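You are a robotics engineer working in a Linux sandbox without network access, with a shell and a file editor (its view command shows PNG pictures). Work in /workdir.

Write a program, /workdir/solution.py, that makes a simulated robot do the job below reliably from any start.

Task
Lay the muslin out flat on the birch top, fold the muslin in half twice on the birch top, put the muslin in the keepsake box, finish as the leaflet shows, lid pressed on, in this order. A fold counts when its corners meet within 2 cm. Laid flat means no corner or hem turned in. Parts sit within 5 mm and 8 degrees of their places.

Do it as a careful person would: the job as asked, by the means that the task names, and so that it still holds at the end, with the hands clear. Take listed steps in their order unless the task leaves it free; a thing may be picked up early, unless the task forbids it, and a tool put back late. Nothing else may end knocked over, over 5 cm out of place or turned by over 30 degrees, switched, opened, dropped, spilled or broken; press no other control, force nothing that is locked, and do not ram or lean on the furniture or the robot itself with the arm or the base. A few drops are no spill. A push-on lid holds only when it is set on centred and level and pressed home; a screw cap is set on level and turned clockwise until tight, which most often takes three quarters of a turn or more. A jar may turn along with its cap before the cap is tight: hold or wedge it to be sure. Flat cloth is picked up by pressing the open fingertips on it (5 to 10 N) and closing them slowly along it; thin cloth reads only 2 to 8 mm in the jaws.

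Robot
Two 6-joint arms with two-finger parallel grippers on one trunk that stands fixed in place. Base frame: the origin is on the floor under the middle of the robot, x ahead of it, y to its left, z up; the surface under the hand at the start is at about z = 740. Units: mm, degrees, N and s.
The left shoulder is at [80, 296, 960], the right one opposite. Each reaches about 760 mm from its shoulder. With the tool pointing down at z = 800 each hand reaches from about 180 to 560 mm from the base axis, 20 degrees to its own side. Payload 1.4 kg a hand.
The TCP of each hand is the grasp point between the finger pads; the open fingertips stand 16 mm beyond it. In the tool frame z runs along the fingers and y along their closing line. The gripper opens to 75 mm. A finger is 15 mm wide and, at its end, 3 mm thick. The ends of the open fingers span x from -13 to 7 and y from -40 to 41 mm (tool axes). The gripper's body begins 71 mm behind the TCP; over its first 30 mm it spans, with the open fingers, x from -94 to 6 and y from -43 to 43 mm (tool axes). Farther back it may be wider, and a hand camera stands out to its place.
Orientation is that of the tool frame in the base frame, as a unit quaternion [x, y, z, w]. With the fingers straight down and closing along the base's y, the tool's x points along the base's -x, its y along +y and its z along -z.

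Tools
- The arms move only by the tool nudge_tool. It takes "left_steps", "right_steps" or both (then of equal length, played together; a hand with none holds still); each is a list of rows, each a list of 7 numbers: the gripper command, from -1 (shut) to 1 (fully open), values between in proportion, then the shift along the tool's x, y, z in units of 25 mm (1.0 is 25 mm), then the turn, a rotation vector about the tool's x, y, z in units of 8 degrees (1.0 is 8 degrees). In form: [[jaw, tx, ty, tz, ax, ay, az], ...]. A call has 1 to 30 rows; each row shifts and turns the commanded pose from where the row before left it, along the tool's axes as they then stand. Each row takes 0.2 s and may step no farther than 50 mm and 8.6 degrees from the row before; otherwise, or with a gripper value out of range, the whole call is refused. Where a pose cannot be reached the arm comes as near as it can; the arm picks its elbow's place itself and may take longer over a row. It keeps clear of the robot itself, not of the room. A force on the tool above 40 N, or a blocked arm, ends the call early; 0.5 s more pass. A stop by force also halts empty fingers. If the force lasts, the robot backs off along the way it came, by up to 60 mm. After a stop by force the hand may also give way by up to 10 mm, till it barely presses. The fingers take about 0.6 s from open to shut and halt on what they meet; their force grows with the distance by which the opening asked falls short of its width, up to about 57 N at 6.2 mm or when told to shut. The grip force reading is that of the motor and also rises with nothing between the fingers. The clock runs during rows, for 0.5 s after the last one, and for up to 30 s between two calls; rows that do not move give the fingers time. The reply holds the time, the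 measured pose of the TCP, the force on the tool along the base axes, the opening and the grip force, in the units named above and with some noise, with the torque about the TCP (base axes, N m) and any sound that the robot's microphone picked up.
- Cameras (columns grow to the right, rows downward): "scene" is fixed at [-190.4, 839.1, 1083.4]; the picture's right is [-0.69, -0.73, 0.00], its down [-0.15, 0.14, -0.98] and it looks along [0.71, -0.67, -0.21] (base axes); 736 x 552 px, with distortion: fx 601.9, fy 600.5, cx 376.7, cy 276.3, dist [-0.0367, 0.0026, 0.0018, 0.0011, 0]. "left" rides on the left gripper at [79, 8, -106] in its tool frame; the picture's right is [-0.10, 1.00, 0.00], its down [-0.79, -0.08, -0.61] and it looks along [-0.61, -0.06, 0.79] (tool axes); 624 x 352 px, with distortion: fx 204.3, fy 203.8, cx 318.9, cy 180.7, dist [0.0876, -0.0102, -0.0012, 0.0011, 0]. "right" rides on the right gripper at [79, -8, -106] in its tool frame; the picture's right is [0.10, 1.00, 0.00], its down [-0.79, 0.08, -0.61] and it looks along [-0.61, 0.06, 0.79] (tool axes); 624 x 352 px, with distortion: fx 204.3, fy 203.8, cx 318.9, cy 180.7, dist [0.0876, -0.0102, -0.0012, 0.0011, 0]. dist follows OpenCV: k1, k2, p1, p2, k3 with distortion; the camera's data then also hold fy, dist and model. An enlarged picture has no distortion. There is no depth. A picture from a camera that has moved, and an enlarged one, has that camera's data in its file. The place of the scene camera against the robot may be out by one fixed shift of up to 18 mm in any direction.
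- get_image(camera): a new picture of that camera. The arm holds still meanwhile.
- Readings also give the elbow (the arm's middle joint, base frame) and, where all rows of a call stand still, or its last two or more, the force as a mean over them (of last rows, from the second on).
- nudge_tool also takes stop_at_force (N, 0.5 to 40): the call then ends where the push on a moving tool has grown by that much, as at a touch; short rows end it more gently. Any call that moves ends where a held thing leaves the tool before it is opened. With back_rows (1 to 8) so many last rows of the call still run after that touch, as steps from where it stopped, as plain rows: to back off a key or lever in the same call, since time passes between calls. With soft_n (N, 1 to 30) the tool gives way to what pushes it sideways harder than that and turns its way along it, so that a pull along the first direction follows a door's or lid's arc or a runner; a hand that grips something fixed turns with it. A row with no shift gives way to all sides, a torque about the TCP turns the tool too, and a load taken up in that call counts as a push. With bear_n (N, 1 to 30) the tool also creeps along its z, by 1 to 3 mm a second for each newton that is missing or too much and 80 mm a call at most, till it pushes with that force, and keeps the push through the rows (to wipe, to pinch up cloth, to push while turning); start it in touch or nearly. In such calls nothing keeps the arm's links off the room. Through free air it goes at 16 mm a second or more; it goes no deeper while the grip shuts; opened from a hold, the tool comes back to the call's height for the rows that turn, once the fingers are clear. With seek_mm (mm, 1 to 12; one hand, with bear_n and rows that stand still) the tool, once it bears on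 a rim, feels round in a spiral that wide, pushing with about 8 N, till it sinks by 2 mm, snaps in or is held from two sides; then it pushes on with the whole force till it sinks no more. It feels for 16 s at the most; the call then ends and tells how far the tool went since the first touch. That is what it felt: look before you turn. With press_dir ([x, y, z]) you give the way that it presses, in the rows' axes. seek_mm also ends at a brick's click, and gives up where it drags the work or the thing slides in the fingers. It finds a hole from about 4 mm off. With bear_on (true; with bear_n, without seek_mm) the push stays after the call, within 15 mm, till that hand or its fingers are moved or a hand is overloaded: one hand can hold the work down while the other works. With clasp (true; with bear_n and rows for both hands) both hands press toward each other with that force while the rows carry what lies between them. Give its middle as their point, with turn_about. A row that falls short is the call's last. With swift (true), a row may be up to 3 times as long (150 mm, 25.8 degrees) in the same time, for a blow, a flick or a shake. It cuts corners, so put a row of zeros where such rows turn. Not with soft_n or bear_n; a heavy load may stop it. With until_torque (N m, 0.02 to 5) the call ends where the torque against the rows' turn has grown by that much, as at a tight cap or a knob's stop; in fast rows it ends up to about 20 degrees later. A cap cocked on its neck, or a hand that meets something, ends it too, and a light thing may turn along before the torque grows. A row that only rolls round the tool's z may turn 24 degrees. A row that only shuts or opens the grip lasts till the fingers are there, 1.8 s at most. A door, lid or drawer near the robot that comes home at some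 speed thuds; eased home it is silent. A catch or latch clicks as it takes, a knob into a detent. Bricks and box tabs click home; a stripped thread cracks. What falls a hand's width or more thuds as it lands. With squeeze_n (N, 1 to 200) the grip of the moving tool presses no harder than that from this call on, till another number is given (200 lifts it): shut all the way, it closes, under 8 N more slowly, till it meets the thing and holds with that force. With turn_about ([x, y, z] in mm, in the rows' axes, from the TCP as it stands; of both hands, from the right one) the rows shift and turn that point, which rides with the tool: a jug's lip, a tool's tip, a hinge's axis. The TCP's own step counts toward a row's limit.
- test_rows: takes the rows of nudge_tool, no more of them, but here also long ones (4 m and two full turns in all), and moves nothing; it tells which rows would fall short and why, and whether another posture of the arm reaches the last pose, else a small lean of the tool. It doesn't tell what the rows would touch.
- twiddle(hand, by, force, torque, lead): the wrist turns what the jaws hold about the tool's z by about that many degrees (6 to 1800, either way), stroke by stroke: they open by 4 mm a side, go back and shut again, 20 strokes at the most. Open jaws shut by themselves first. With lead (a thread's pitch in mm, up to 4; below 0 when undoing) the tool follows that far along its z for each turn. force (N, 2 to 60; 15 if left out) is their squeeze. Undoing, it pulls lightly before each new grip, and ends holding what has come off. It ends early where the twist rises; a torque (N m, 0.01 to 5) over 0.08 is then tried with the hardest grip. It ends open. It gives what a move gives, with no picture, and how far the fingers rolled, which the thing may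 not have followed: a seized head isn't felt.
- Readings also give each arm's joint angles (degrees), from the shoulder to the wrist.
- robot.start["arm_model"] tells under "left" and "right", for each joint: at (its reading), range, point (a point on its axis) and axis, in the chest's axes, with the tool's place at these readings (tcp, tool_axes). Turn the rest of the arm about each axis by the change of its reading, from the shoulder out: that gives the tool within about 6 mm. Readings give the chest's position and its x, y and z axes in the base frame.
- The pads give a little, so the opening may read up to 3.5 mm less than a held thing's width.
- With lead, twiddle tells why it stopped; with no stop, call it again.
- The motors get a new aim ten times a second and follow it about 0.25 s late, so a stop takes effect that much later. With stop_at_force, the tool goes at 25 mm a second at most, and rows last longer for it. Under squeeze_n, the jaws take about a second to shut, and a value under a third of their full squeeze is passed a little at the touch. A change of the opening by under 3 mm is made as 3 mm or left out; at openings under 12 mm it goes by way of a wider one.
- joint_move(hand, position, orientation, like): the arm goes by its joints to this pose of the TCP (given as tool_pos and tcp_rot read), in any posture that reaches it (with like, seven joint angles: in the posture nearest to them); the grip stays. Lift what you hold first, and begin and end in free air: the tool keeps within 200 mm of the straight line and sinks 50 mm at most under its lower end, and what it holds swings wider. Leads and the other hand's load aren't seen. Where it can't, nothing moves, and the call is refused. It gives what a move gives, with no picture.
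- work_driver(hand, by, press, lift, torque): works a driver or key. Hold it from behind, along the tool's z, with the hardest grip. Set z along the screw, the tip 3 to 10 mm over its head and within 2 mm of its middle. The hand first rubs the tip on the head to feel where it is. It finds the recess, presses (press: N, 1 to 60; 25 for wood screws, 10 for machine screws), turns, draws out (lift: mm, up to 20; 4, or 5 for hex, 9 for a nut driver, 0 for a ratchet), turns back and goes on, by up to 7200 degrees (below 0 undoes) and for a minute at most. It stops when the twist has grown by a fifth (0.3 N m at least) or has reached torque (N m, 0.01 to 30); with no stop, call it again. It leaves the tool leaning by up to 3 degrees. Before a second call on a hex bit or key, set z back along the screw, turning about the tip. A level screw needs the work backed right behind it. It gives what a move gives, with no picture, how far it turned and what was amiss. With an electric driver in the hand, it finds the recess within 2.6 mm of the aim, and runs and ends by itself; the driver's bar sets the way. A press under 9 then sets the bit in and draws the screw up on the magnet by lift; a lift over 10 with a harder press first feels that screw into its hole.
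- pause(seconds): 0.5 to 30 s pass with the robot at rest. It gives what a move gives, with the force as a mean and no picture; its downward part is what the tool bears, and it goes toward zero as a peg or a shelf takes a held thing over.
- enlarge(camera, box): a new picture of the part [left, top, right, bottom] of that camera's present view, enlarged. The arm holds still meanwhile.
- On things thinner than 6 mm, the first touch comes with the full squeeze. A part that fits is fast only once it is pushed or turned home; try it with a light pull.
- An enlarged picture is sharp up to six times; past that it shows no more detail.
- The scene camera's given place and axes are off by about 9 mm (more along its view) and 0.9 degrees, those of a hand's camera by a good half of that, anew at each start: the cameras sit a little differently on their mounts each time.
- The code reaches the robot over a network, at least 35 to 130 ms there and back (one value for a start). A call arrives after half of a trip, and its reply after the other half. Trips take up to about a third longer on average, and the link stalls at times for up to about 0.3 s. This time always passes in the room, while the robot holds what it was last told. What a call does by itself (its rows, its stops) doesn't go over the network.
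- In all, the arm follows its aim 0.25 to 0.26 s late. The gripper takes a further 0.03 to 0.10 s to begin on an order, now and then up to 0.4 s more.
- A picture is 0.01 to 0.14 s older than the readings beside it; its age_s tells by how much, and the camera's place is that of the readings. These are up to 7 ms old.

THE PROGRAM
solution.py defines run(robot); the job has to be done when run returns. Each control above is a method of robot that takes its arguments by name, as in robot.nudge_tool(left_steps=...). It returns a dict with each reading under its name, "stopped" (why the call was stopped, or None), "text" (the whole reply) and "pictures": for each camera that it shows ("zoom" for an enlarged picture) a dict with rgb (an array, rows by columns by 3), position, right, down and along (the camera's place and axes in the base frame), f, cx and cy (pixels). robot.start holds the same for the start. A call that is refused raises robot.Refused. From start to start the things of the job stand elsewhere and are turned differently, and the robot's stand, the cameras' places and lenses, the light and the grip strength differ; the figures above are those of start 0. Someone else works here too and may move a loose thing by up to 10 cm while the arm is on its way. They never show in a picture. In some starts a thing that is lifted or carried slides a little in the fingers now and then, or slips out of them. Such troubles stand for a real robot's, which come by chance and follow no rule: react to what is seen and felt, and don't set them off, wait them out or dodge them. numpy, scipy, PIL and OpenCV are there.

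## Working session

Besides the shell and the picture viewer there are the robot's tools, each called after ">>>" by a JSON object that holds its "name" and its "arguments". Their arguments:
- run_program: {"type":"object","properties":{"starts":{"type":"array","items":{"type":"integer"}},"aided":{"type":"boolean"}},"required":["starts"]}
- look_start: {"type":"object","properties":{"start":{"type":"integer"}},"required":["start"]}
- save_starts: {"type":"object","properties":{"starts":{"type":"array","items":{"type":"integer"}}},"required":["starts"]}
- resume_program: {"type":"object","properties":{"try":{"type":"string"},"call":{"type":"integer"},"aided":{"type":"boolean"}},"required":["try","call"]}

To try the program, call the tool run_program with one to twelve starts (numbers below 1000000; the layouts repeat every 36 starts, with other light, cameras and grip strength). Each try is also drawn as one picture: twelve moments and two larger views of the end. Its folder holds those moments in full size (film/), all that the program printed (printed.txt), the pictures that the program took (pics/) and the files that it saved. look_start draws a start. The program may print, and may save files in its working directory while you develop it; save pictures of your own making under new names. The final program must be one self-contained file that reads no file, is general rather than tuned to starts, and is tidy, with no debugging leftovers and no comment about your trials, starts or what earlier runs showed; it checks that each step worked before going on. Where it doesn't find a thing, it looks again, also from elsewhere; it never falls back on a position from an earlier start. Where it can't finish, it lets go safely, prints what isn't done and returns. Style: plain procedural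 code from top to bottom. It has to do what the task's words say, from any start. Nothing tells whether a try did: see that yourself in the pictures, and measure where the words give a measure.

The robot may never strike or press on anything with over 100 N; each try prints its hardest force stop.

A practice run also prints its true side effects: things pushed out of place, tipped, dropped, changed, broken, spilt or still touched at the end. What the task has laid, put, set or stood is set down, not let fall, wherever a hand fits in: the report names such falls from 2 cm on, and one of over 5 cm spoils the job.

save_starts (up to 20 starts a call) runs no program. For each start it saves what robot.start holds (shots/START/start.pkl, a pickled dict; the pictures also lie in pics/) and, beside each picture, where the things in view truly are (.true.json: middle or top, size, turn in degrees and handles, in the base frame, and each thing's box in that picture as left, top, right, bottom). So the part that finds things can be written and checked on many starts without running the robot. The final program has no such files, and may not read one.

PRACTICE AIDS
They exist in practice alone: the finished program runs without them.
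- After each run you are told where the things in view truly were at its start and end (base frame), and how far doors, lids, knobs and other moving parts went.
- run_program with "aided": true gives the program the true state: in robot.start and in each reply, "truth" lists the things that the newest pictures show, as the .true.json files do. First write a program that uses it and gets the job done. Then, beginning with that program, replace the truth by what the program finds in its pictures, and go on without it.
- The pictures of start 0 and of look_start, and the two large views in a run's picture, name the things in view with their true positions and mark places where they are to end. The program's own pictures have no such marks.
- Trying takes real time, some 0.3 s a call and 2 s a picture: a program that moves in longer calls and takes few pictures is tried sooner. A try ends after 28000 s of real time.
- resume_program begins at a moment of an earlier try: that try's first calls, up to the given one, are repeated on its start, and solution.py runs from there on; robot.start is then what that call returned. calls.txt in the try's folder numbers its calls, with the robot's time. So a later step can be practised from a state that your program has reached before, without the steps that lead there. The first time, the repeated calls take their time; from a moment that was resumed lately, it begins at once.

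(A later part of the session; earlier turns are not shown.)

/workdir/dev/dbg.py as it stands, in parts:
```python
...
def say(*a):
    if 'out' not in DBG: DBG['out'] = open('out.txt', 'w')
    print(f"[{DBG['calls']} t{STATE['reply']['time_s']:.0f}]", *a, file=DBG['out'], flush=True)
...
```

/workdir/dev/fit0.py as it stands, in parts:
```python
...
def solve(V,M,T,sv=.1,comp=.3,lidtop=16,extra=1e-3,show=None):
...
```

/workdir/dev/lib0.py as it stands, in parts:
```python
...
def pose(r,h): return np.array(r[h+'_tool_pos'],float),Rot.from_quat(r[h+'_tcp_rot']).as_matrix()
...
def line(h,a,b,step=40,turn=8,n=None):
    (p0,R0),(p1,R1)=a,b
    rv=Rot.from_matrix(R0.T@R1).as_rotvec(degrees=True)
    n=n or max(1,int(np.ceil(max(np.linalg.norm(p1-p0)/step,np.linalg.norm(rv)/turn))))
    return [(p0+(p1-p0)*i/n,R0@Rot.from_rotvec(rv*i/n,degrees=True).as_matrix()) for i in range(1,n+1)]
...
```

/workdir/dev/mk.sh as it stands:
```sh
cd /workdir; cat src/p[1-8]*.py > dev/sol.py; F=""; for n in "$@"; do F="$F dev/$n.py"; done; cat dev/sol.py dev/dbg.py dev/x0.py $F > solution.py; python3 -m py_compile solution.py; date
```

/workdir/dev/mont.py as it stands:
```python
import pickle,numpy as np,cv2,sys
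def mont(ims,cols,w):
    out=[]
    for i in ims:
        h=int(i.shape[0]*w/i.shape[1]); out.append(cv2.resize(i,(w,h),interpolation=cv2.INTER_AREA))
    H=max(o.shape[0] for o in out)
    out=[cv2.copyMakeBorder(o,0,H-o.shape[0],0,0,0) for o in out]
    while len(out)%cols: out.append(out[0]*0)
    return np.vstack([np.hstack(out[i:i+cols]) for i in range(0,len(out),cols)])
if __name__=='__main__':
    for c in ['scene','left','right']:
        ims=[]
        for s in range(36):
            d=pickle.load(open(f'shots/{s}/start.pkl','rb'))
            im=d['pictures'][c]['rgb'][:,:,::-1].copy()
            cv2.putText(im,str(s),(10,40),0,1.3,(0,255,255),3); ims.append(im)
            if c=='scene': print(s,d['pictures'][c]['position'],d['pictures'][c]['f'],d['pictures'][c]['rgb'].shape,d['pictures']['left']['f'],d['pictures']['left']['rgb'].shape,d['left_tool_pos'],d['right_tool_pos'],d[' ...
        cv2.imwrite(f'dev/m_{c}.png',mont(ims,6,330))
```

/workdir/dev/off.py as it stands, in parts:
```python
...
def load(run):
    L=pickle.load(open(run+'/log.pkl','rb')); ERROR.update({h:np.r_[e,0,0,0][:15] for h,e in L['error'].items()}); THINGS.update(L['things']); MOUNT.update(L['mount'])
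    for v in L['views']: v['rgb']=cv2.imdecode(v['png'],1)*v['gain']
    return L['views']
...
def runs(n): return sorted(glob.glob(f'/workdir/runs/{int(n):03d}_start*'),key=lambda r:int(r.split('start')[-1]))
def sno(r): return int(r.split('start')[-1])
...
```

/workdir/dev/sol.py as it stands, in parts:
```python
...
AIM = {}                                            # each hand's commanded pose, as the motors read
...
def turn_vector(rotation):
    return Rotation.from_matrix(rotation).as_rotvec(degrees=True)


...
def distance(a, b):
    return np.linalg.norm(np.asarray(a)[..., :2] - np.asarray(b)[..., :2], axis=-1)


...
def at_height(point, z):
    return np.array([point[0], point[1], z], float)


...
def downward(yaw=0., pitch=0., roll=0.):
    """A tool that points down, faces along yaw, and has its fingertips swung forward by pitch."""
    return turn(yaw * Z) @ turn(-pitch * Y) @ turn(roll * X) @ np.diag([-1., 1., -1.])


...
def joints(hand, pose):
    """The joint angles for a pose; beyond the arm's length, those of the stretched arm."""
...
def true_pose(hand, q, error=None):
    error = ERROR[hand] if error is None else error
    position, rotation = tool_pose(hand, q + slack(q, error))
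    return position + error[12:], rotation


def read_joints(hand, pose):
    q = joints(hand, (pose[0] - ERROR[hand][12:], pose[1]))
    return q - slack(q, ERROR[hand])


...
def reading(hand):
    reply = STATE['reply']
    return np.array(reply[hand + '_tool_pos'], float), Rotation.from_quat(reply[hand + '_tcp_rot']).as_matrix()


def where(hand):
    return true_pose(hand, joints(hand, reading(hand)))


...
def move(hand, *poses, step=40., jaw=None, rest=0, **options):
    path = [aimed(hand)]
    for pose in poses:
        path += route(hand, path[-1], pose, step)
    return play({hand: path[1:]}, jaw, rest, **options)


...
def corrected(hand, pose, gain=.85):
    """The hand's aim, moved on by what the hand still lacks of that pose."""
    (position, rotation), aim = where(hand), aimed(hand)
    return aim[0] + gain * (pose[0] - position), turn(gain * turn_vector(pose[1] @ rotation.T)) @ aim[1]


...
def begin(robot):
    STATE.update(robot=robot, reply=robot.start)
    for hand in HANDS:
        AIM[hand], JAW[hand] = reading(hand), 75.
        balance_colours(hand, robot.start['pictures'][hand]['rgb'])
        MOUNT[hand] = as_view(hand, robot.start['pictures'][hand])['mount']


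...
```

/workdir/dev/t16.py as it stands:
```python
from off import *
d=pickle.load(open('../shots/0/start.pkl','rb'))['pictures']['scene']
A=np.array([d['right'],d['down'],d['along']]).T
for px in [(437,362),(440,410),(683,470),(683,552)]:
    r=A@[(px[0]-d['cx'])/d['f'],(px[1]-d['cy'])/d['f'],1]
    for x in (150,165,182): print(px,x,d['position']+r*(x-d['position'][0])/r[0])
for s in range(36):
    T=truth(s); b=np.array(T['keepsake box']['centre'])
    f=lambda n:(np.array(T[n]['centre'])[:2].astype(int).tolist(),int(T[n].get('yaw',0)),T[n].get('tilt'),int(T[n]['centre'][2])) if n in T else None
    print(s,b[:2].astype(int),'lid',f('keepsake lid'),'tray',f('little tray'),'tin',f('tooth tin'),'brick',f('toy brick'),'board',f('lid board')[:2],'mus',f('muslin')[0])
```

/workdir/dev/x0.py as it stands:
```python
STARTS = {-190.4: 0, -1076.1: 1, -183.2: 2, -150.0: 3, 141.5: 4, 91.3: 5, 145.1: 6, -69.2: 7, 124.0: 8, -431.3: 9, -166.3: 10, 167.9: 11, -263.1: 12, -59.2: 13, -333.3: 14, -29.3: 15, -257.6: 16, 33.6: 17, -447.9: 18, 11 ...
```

```bash
cd /workdir/dev; cat ../runs/069_start8/out.txt | head -7; cat > t45.py <<'E'
from off import *
im=np.full((460,1380,3),255,np.uint8)
for k,r in enumerate(runs(69)):
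    D=np.array(pickle.load(open(r+'/log.pkl','rb'))['extra']); c,m=D[:,0],D[:,1]; e=(c-m)[1:]; d=np.diff(m,axis=0)
    for j in range(6):
        o=np.array([115+230*j,115+230*k]); cv2.line(im,(o[0]-110,o[1]),(o[0]+110,o[1]),(180,)*3); cv2.line(im,(o[0],o[1]-110),(o[0],o[1]+110),(180,)*3)
        for a,b in zip(d[:,j],e[:,j]): cv2.circle(im,(int(o[0]+a*50),int(o[1]-b*80)),2,(200,0,0),-1)
        print(sno(r),j,*[f'{np.mean(e[s*d[:,j]>.1,j]):.2f}+-{np.std(e[s*d[:,j]>.1,j]):.2f}' for s in (1,-1)],end=' | ')
    print()
cv2.imwrite('a.png',im)
E
python3 t45.py
```

```text
[12 t12] creep [-8.5 -0.   0.1 -0.  -0.   2.9]
[23 t20] creep [ -1.2 -10.8  15.4 -16.    0.4  -1.2]
[34 t30] creep [-1.4 -3.   7.4 -4.4 -0.  -1.4]
[45 t39] creep [ 6.2  0.1  0.  -0.  11.5 -5.3]
[56 t48] creep [ 0.  -1.9  3.2 -1.2  0.   0. ]
[67 t57] creep [ -3.7   5.7 -14.3   8.  -11.4  -3.7]
[78 t66] creep [ 12.  -18.8  13.5  -6.1   0.8   0.5]
8 0 0.22+-0.12 -0.13+-0.12 | 8 1 0.65+-0.22 -0.60+-0.43 | 8 2 0.46+-0.21 -0.52+-0.28 | 8 3 0.26+-0.19 -0.31+-0.19 | 8 4 0.11+-0.16 -0.24+-0.24 | 8 5 0.34+-0.20 -0.20+-0.18 | 
23 0 0.18+-0.13 -0.15+-0.17 | 23 1 0.48+-0.34 -0.74+-0.40 | 23 2 0.42+-0.29 -0.52+-0.40 | 23 3 0.27+-0.26 -0.26+-0.23 | 23 4 0.07+-0.20 -0.27+-0.19 | 23 5 0.36+-0.21 -0.14+-0.21 | 
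```

View /workdir/dev/a.png

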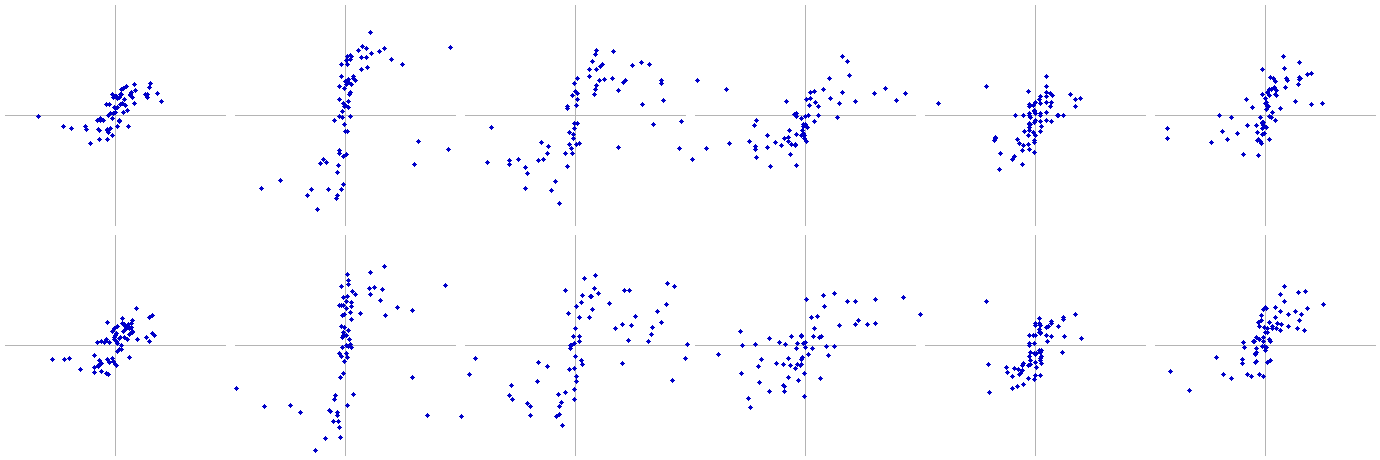

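```bash
cd /workdir; cat > dev/e42.py <<'E'
FRICTION = np.array([.15, .7, .45, .2, .12, .2])
def cor2(hand, pose, F=FRICTION, gain=.85):
    q = joints(hand, reading(hand))
    need, lag = read_joints(hand, pose) - q, joints(hand, AIM[hand]) - q
    way = np.sign(need) * (abs(need) > .12)
    return true_pose(hand, q + np.where(way * lag < F * abs(way), way * F, lag) + gain * need)
def cor3(hand, pose, F=FRICTION):
    """j3 only for large needs; j4 and j1 trim."""
    q = joints(hand, reading(hand)); lag = joints(hand, AIM[hand]) - q
    p, R = where(hand); J = []
    for d in np.eye(6) * .1:
        p2, R2 = true_pose(hand, q + d); J.append(np.r_[p2 - p, turn_vector(R2 @ R.T)] * 10)
    W = np.array([1, 1, .35, 1, 1, 2]); J = np.array(J).T * W[:, None]; e = np.r_[pose[0] - p, turn_vector(pose[1] @ R.T)] * W
    need = np.linalg.solve(J.T @ J + np.diag([.1, .5, 6, .1, 2, .1]), J.T @ e)
    way = np.sign(need) * (abs(need) > .1)
    return true_pose(hand, q + np.where(way * lag < F * abs(way), way * F, lag) + .85 * need)
def main(robot):
    begin(robot); h = 'left'; g = np.random.default_rng(1); E = {}
    for i in range(20):
        name, f, step = [('old', corrected, 4), ('cor2', cor2, 4), ('cor3', cor3, 4), ('cor2s', cor2, 8), ('cor3s', cor3, 8)][i % 5]
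        p = np.array([375 + 70 * (i // 5 % 2), 315, 866.]) + g.normal(size=3) * 3
        move(h, (p + [-30, -40, 25], downward()), (p, downward()), step=22); H = []
        for k in range(4): move(h, f(h, (p, downward())), step=12); H.append(distance(where(h)[0], p))
        D = []
        while where(h)[0][2] > p[2] - 18 and len(D) < 12:
            move(h, f(h, (at_height(p, where(h)[0][2] - step), downward())), step=8); D.append(where(h)[0] - p)
        D = np.array(D); say(name, 'home', np.array(H), 'x', D[:, 0], 'y', abs(D[:, 1]).max().round(1), 'z', D[:, 2].round())
E
bash dev/mk.sh x1 e42
```

```text
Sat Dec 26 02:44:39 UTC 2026
```

>>> {"name": "run_program", "arguments": {"starts": [8], "aided": true}}

```text
start 8: the program ran to its end; ended at 182 s after 201 calls; force stops 0; side effects: none; picture: runs/070_start8/film.png
truly, at the start (base frame, mm): muslin middle [442.0, 42.0, 759.0], its own corners [[354.0, 62.0, 745.0], [389.0, 0.0, 741.0], [499.0, -11.0, 741.0], [450.0, 140.0, 741.0]], 22% lying open; birch top top [536.0, -5.0, 740.0], turned -90.0 degrees; keepsake box inside top [375.0, 315.0, 744.0], turned -90.0 degrees; little tray middle [590.0, -187.0, 756.0], turned 88.0 degrees; tooth tin middle [554.0, -401.0, 758.0], turned -119.0 degrees; toy brick middle [599.0, -337.0, 758.0], turned -117.0 degrees; keepsake lid middle [413.0, -205.0, 769.0], turned 0.0 degrees; keepsake box middle [375.0, 315.0, 775.0], turned -90.0 degrees; lid board middle [461.0, -268.0, 743.0], turned -91.0 degrees
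truly, at the end (base frame, mm): muslin middle [442.0, 42.0, 759.0], its own corners [[354.0, 62.0, 745.0], [389.0, 0.0, 741.0], [499.0, -11.0, 741.0], [450.0, 140.0, 741.0]], 22% lying open; birch top top [536.0, -5.0, 740.0], turned -90.0 degrees; keepsake box inside top [375.0, 315.0, 744.0], turned -90.0 degrees; little tray middle [590.0, -187.0, 756.0], turned 88.0 degrees; tooth tin middle [554.0, -401.0, 758.0], turned -119.0 degrees; toy brick middle [599.0, -337.0, 758.0], turned -117.0 degrees; keepsake lid middle [413.0, -205.0, 769.0], turned 0.0 degrees; keepsake box middle [375.0, 315.0, 775.0], turned -90.0 degrees; leaflet middle [749.0, 470.0, 873.0], turned -90.0 degrees; lid board middle [461.0, -268.0, 743.0], turned -91.0 degrees; pink baby t-shirt middle [741.0, 88.0, 770.0], its own corners (two of the hem, then the upper outer ends) [[681.0, 52.0, 742.0], [722.0, 73.0, 741.0], [817.0, 38.0, 744.0], [698.0, 179.0, 741.0]], the middle of its top edge [816.0, 132.0, 749.0], 24% lying open
```

```bash
cd /workdir; cut -d' ' -f3- runs/070_start8/out.txt | sort -s -k1,1
```

```text
cor2 home [0.7 1.5 1.3 0.2] x [-0.6 -1.  -1.2  0.1 -0.4 -0.6] y 0.7 z [ -2.  -6. -10. -14. -17. -21.]
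cor2 home [0.8 3.2 2.4 1.4] x [-2.6  0.2 -3.  -0.2 -2.5] y 0.8 z [ -6. -10. -15. -18. -23.]
cor2 home [1.  1.9 0.7 0.7] x [-1.1 -1.8 -0.3 -1.3 -0.9 -1. ] y 0.3 z [ -4.  -6. -11. -14. -17. -21.]
cor2 home [0.1 0.3 0.1 0.2] x [-3.3 -4.3 -1.2 -6. ] y 0.5 z [ -6. -11. -14. -23.]
cor2s home [0.9 0.5 1.3 0.8] x [-1.  -2.4 -3.2] y 0.2 z [ -7. -15. -23.]
cor2s home [0.6 1.7 0.5 2.7] x [-1.2 -3.3 -1.4] y 0.6 z [ -4. -14. -22.]
cor2s home [0.3 0.  0.4 0.5] x [-3.4 -2.3 -2.3] y 0.2 z [ -8. -16. -24.]
cor2s home [1.2 4.6 3.7 0.5] x [-3.  -3.  -2.6] y 0.5 z [ -7. -16. -24.]
cor3 home [0.5 1.1 0.9 0.1] x [-1.1 -0.1  1.  -0.4 -1.1 -1.9 -1.7] y 0.2 z [ -4.  -6.  -9. -12. -15. -18. -21.]
cor3 home [1.3 0.2 0.2 0.9] x [-0.8  0.   1.8  1.7 -2.5 -1.  -2. ] y 0.5 z [ -3.  -6.  -7.  -9. -14. -17. -22.]
cor3 home [1.2 0.6 0.3 0.5] x [-0.3  0.8 -1.2 -2.1 -1.8  0.6 -1.1] y 0.6 z [ -3.  -6.  -9. -12. -16. -18. -21.]
cor3 home [0.4 1.2 0.1 0.2] x [-0.2  0.8  1.1 -0.1  1.1 -3.9] y 0.5 z [ -3.  -6.  -8. -11. -12. -19.]
cor3s home [0.4 0.5 0.8 0.5] x [-0.3 -2.9 -0.1] y 0.4 z [ -6. -13. -19.]
cor3s home [0.2 0.2 0.3 0.3] x [ 0.2 -1.4 -1.2] y 0.4 z [ -6. -12. -20.]
cor3s home [0.5 0.3 1.1 0.9] x [-1.7 -1.  -2.1 -2.9] y 0.7 z [ -4. -11. -18. -25.]
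cor3s home [1.4 0.8 0.4 1. ] x [ 0.1 -2.3 -4.4] y 0.7 z [ -6. -14. -22.]
end; real 137
old home [0.5 0.2 0.2 0.4] x [ 3.5  3.4  0.6  0.2 -0.5  0.9 -0.2] y 0.6 z [ -1.  -4.  -7. -10. -14. -17. -20.]
old home [0.7 0.  0.5 0.9] x [ 0.7  2.9  0.8 -0.8  0.4  0.9 -0.1] y 1.0 z [ -2.  -4.  -9. -12. -13. -17. -21.]
old home [0.7 3.3 3.  1.6] x [-0.7  0.  -0.2 -0.1 -0.2  0.4 -0.5] y 0.2 z [ -2.  -3.  -7. -11. -13. -17. -21.]
old home [0.5 0.4 2.8 3.2] x [ 1.2 -0.7 -1.8  1.3 -0.2  1.1 -1. ] y 0.4 z [ -1.  -4.  -8. -10. -14. -16. -21.]
```

```bash
cd /workdir
grep -A3 '!!' runs/068_start23/out.txt | cut -c330-700 | head -5; grep -B3 '!!' runs/068_start23/out.txt | cut -c1-150; cd dev; python3 t16.py | tail -8; cat > t46.py <<'E'
from off import *
V=load('../runs/068_start23'); 
for v in V[-3:]: print(v['call'],v['joints'],true_pose('right',v['joints'])[0])
E
python3 t46.py; grep -n "leant" -B3 -A3 ../runs/068_start23/calls.txt | cut -c1-300
```

```text
,   0. , 149.8,  21.1,  69.2, -32.6]))



[263 t286]     truth tin [71.  1. 18.] -8.0 1 [780.0, 806.0] box [374.0, 315.0, 775.0] -90.0
[266 t289]   pack -> True ['tin']
[268 t291]     PACKED tin [71.  1. 17.] -8.0 0 [780.0, 805.0] box [374.0, 315.0, 775.0] -90.0
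[272 t294]   !! nudge_tool ['the right forearm leant on something, up to 33 N', 'stopped in row 6 (right hand): the arm was blocked (forearm on someth
28 [375 315] lid ([377, -189], -149, 3, 769) tray ([567, -259], -89, 0, 756) tin ([564, -401], -89, 0, 758) brick ([508, -418], 93, 0, 758) board ([441, -292], -89) mus [449, 28]
29 [375 315] lid ([430, -158], 174, 0, 769) tray ([608, -179], -89, 9, 755) tin ([568, -394], -88, 0, 758) brick ([510, -414], 73, 0, 758) board ([443, -288], -88) mus [473, 27]
30 [325 315] lid ([331, -199], 79, 0, 769) tray ([521, -229], -88, 0, 756) tin ([549, -404], -58, 14, 757) brick ([457, -369], 50, 0, 758) board ([396, -265], -88) mus [449, 46]
31 [375 315] lid ([390, -238], -82, 0, 769) tray ([562, -208], -82, 0, 756) tin ([590, -371], -149, 0, 758) brick ([471, -403], 97, 0, 752) board ([441, -256], -82) mus [441, 32]
32 [375 315] lid ([367, -262], -94, 0, 769) tray ([563, -190], -103, 0, 756) tin ([515, -395], -138, 0, 758) brick ([425, -411], -94, 0, 758) board ([413, -291], -94) mus [519, 42]
33 [275 315] lid ([266, -228], -173, 0, 769) tray ([465, -157], -91, 0, 756) tin ([466, -319], -78, 0, 758) brick ([326, -409], -111, 13, 756) board ([338, -264], -90) mus [388, 41]
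34 [275 315] lid ([321, -204], 84, 0, 769) tray ([492, -262], -91, 0, 756) tin ([492, -417], -119, 0, 758) brick ([387, -440], -176, 10, 756) board ([366, -292], -91) mus [390, 26]
35 [375 315] lid ([392, -242], -89, 0, 769) tray ([566, -232], -89, 0, 756) tin ([583, -402], -150, 18, 758) brick ([373, -413], 175, 11, 756) board ([441, -266], -89) mus [454, 30]
268 [ 2.5 25.8 84.8 68.9 -0.1 -1.4] [ 402.1 -287.7  925.4]
271 [-17.3 -15.7 153.9  15.2   7.1   6.9] [ 269.6 -381.5  835.9]
273 [-38.7 -11.9 149.8  21.1 -20.8 -32.7] [ 257.5 -409.4  839. ]
```

```bash
cd /workdir; for r in runs/0{11,12,13,16,17,20,25,26,27,38,39,43}_start*; do n=$(grep -c "left the" $r/out.txt 2>/dev/null); [ "$n" -gt 0 ] 2>/dev/null && echo "$r $(grep 'left the' $r/out.txt | sed -E "s/^\[([0-9]+) t([0-9]+)\].*\] \[([^]]*)\] .*/t\2:\3/" | tr -d "' " | sed -E 's/(t[0-9]+):.*(lid_aside|hang|lay|pinch|slide_box|drop_in_lane|fold_once|stow_muslin|fold_again).*/\1:\2/' | cut -c1-30 | tr '\n' ' ')"; done | cut -c1-200; grep -h "left the" runs/039_start0/out.txt | head -2 | cut -c1-400; grep -h " lid " runs/039_start{0,8}/out.txt runs/043_start{0,8}/out.txt | cut -c1-100
```

```text
runs/011_start8 [38t50]!![stoppedinrow5(righth 
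runs/012_start29 [91t116]!![stoppedinrow3(lefth 
runs/013_start0 t162:pinch 
runs/013_start1 t181:pinch t233:pinch 
runs/013_start22 t164:pinch t209:pinch 
runs/013_start24 t128:pinch 
runs/013_start26 t160:pinch 
runs/013_start29 t123:pinch t151:pinch 
runs/013_start31 t162:pinch t188:pinch 
runs/013_start5 t184:pinch t219:pinch t222:pinch 
runs/013_start8 t128:pinch 
runs/016_start12 t207:pinch 
runs/017_start24 t185:pinch 
runs/039_start0 t51:lid_aside 
runs/039_start33 t148:hang 
runs/039_start8 t50:lid_aside 
runs/043_start22 t152:lay 
[41 t51]   !! nudge_tool ['stopped in row 5 (right hand): the held thing left the tool; the commanded pose is now the measured one'] ['_run_module_as_main', '_run_code', 'prepare', 'lid_aside', 'move'] ('right', array([ 14.8,  13.4, 125.8,  37.5,   1.7,  -1.1]), array([ 21.8,  24.5,   0. , 111.1,  42.3,  91.6,  13.1]))
[46 t59] lid [ 309.6 -243.9  785.9] [ 367. -153.  769.] -101.0
[47 t58] lid [ 309.4 -243.3  785.6] [ 404. -207.  769.] 1.0
[44 t56] lid [ 309.9 -244.   785.8] [ 313. -239.  769.] -90.0
[45 t57] lid [ 309.3 -243.5  785.8] [ 310. -241.  769.] 0.0
```

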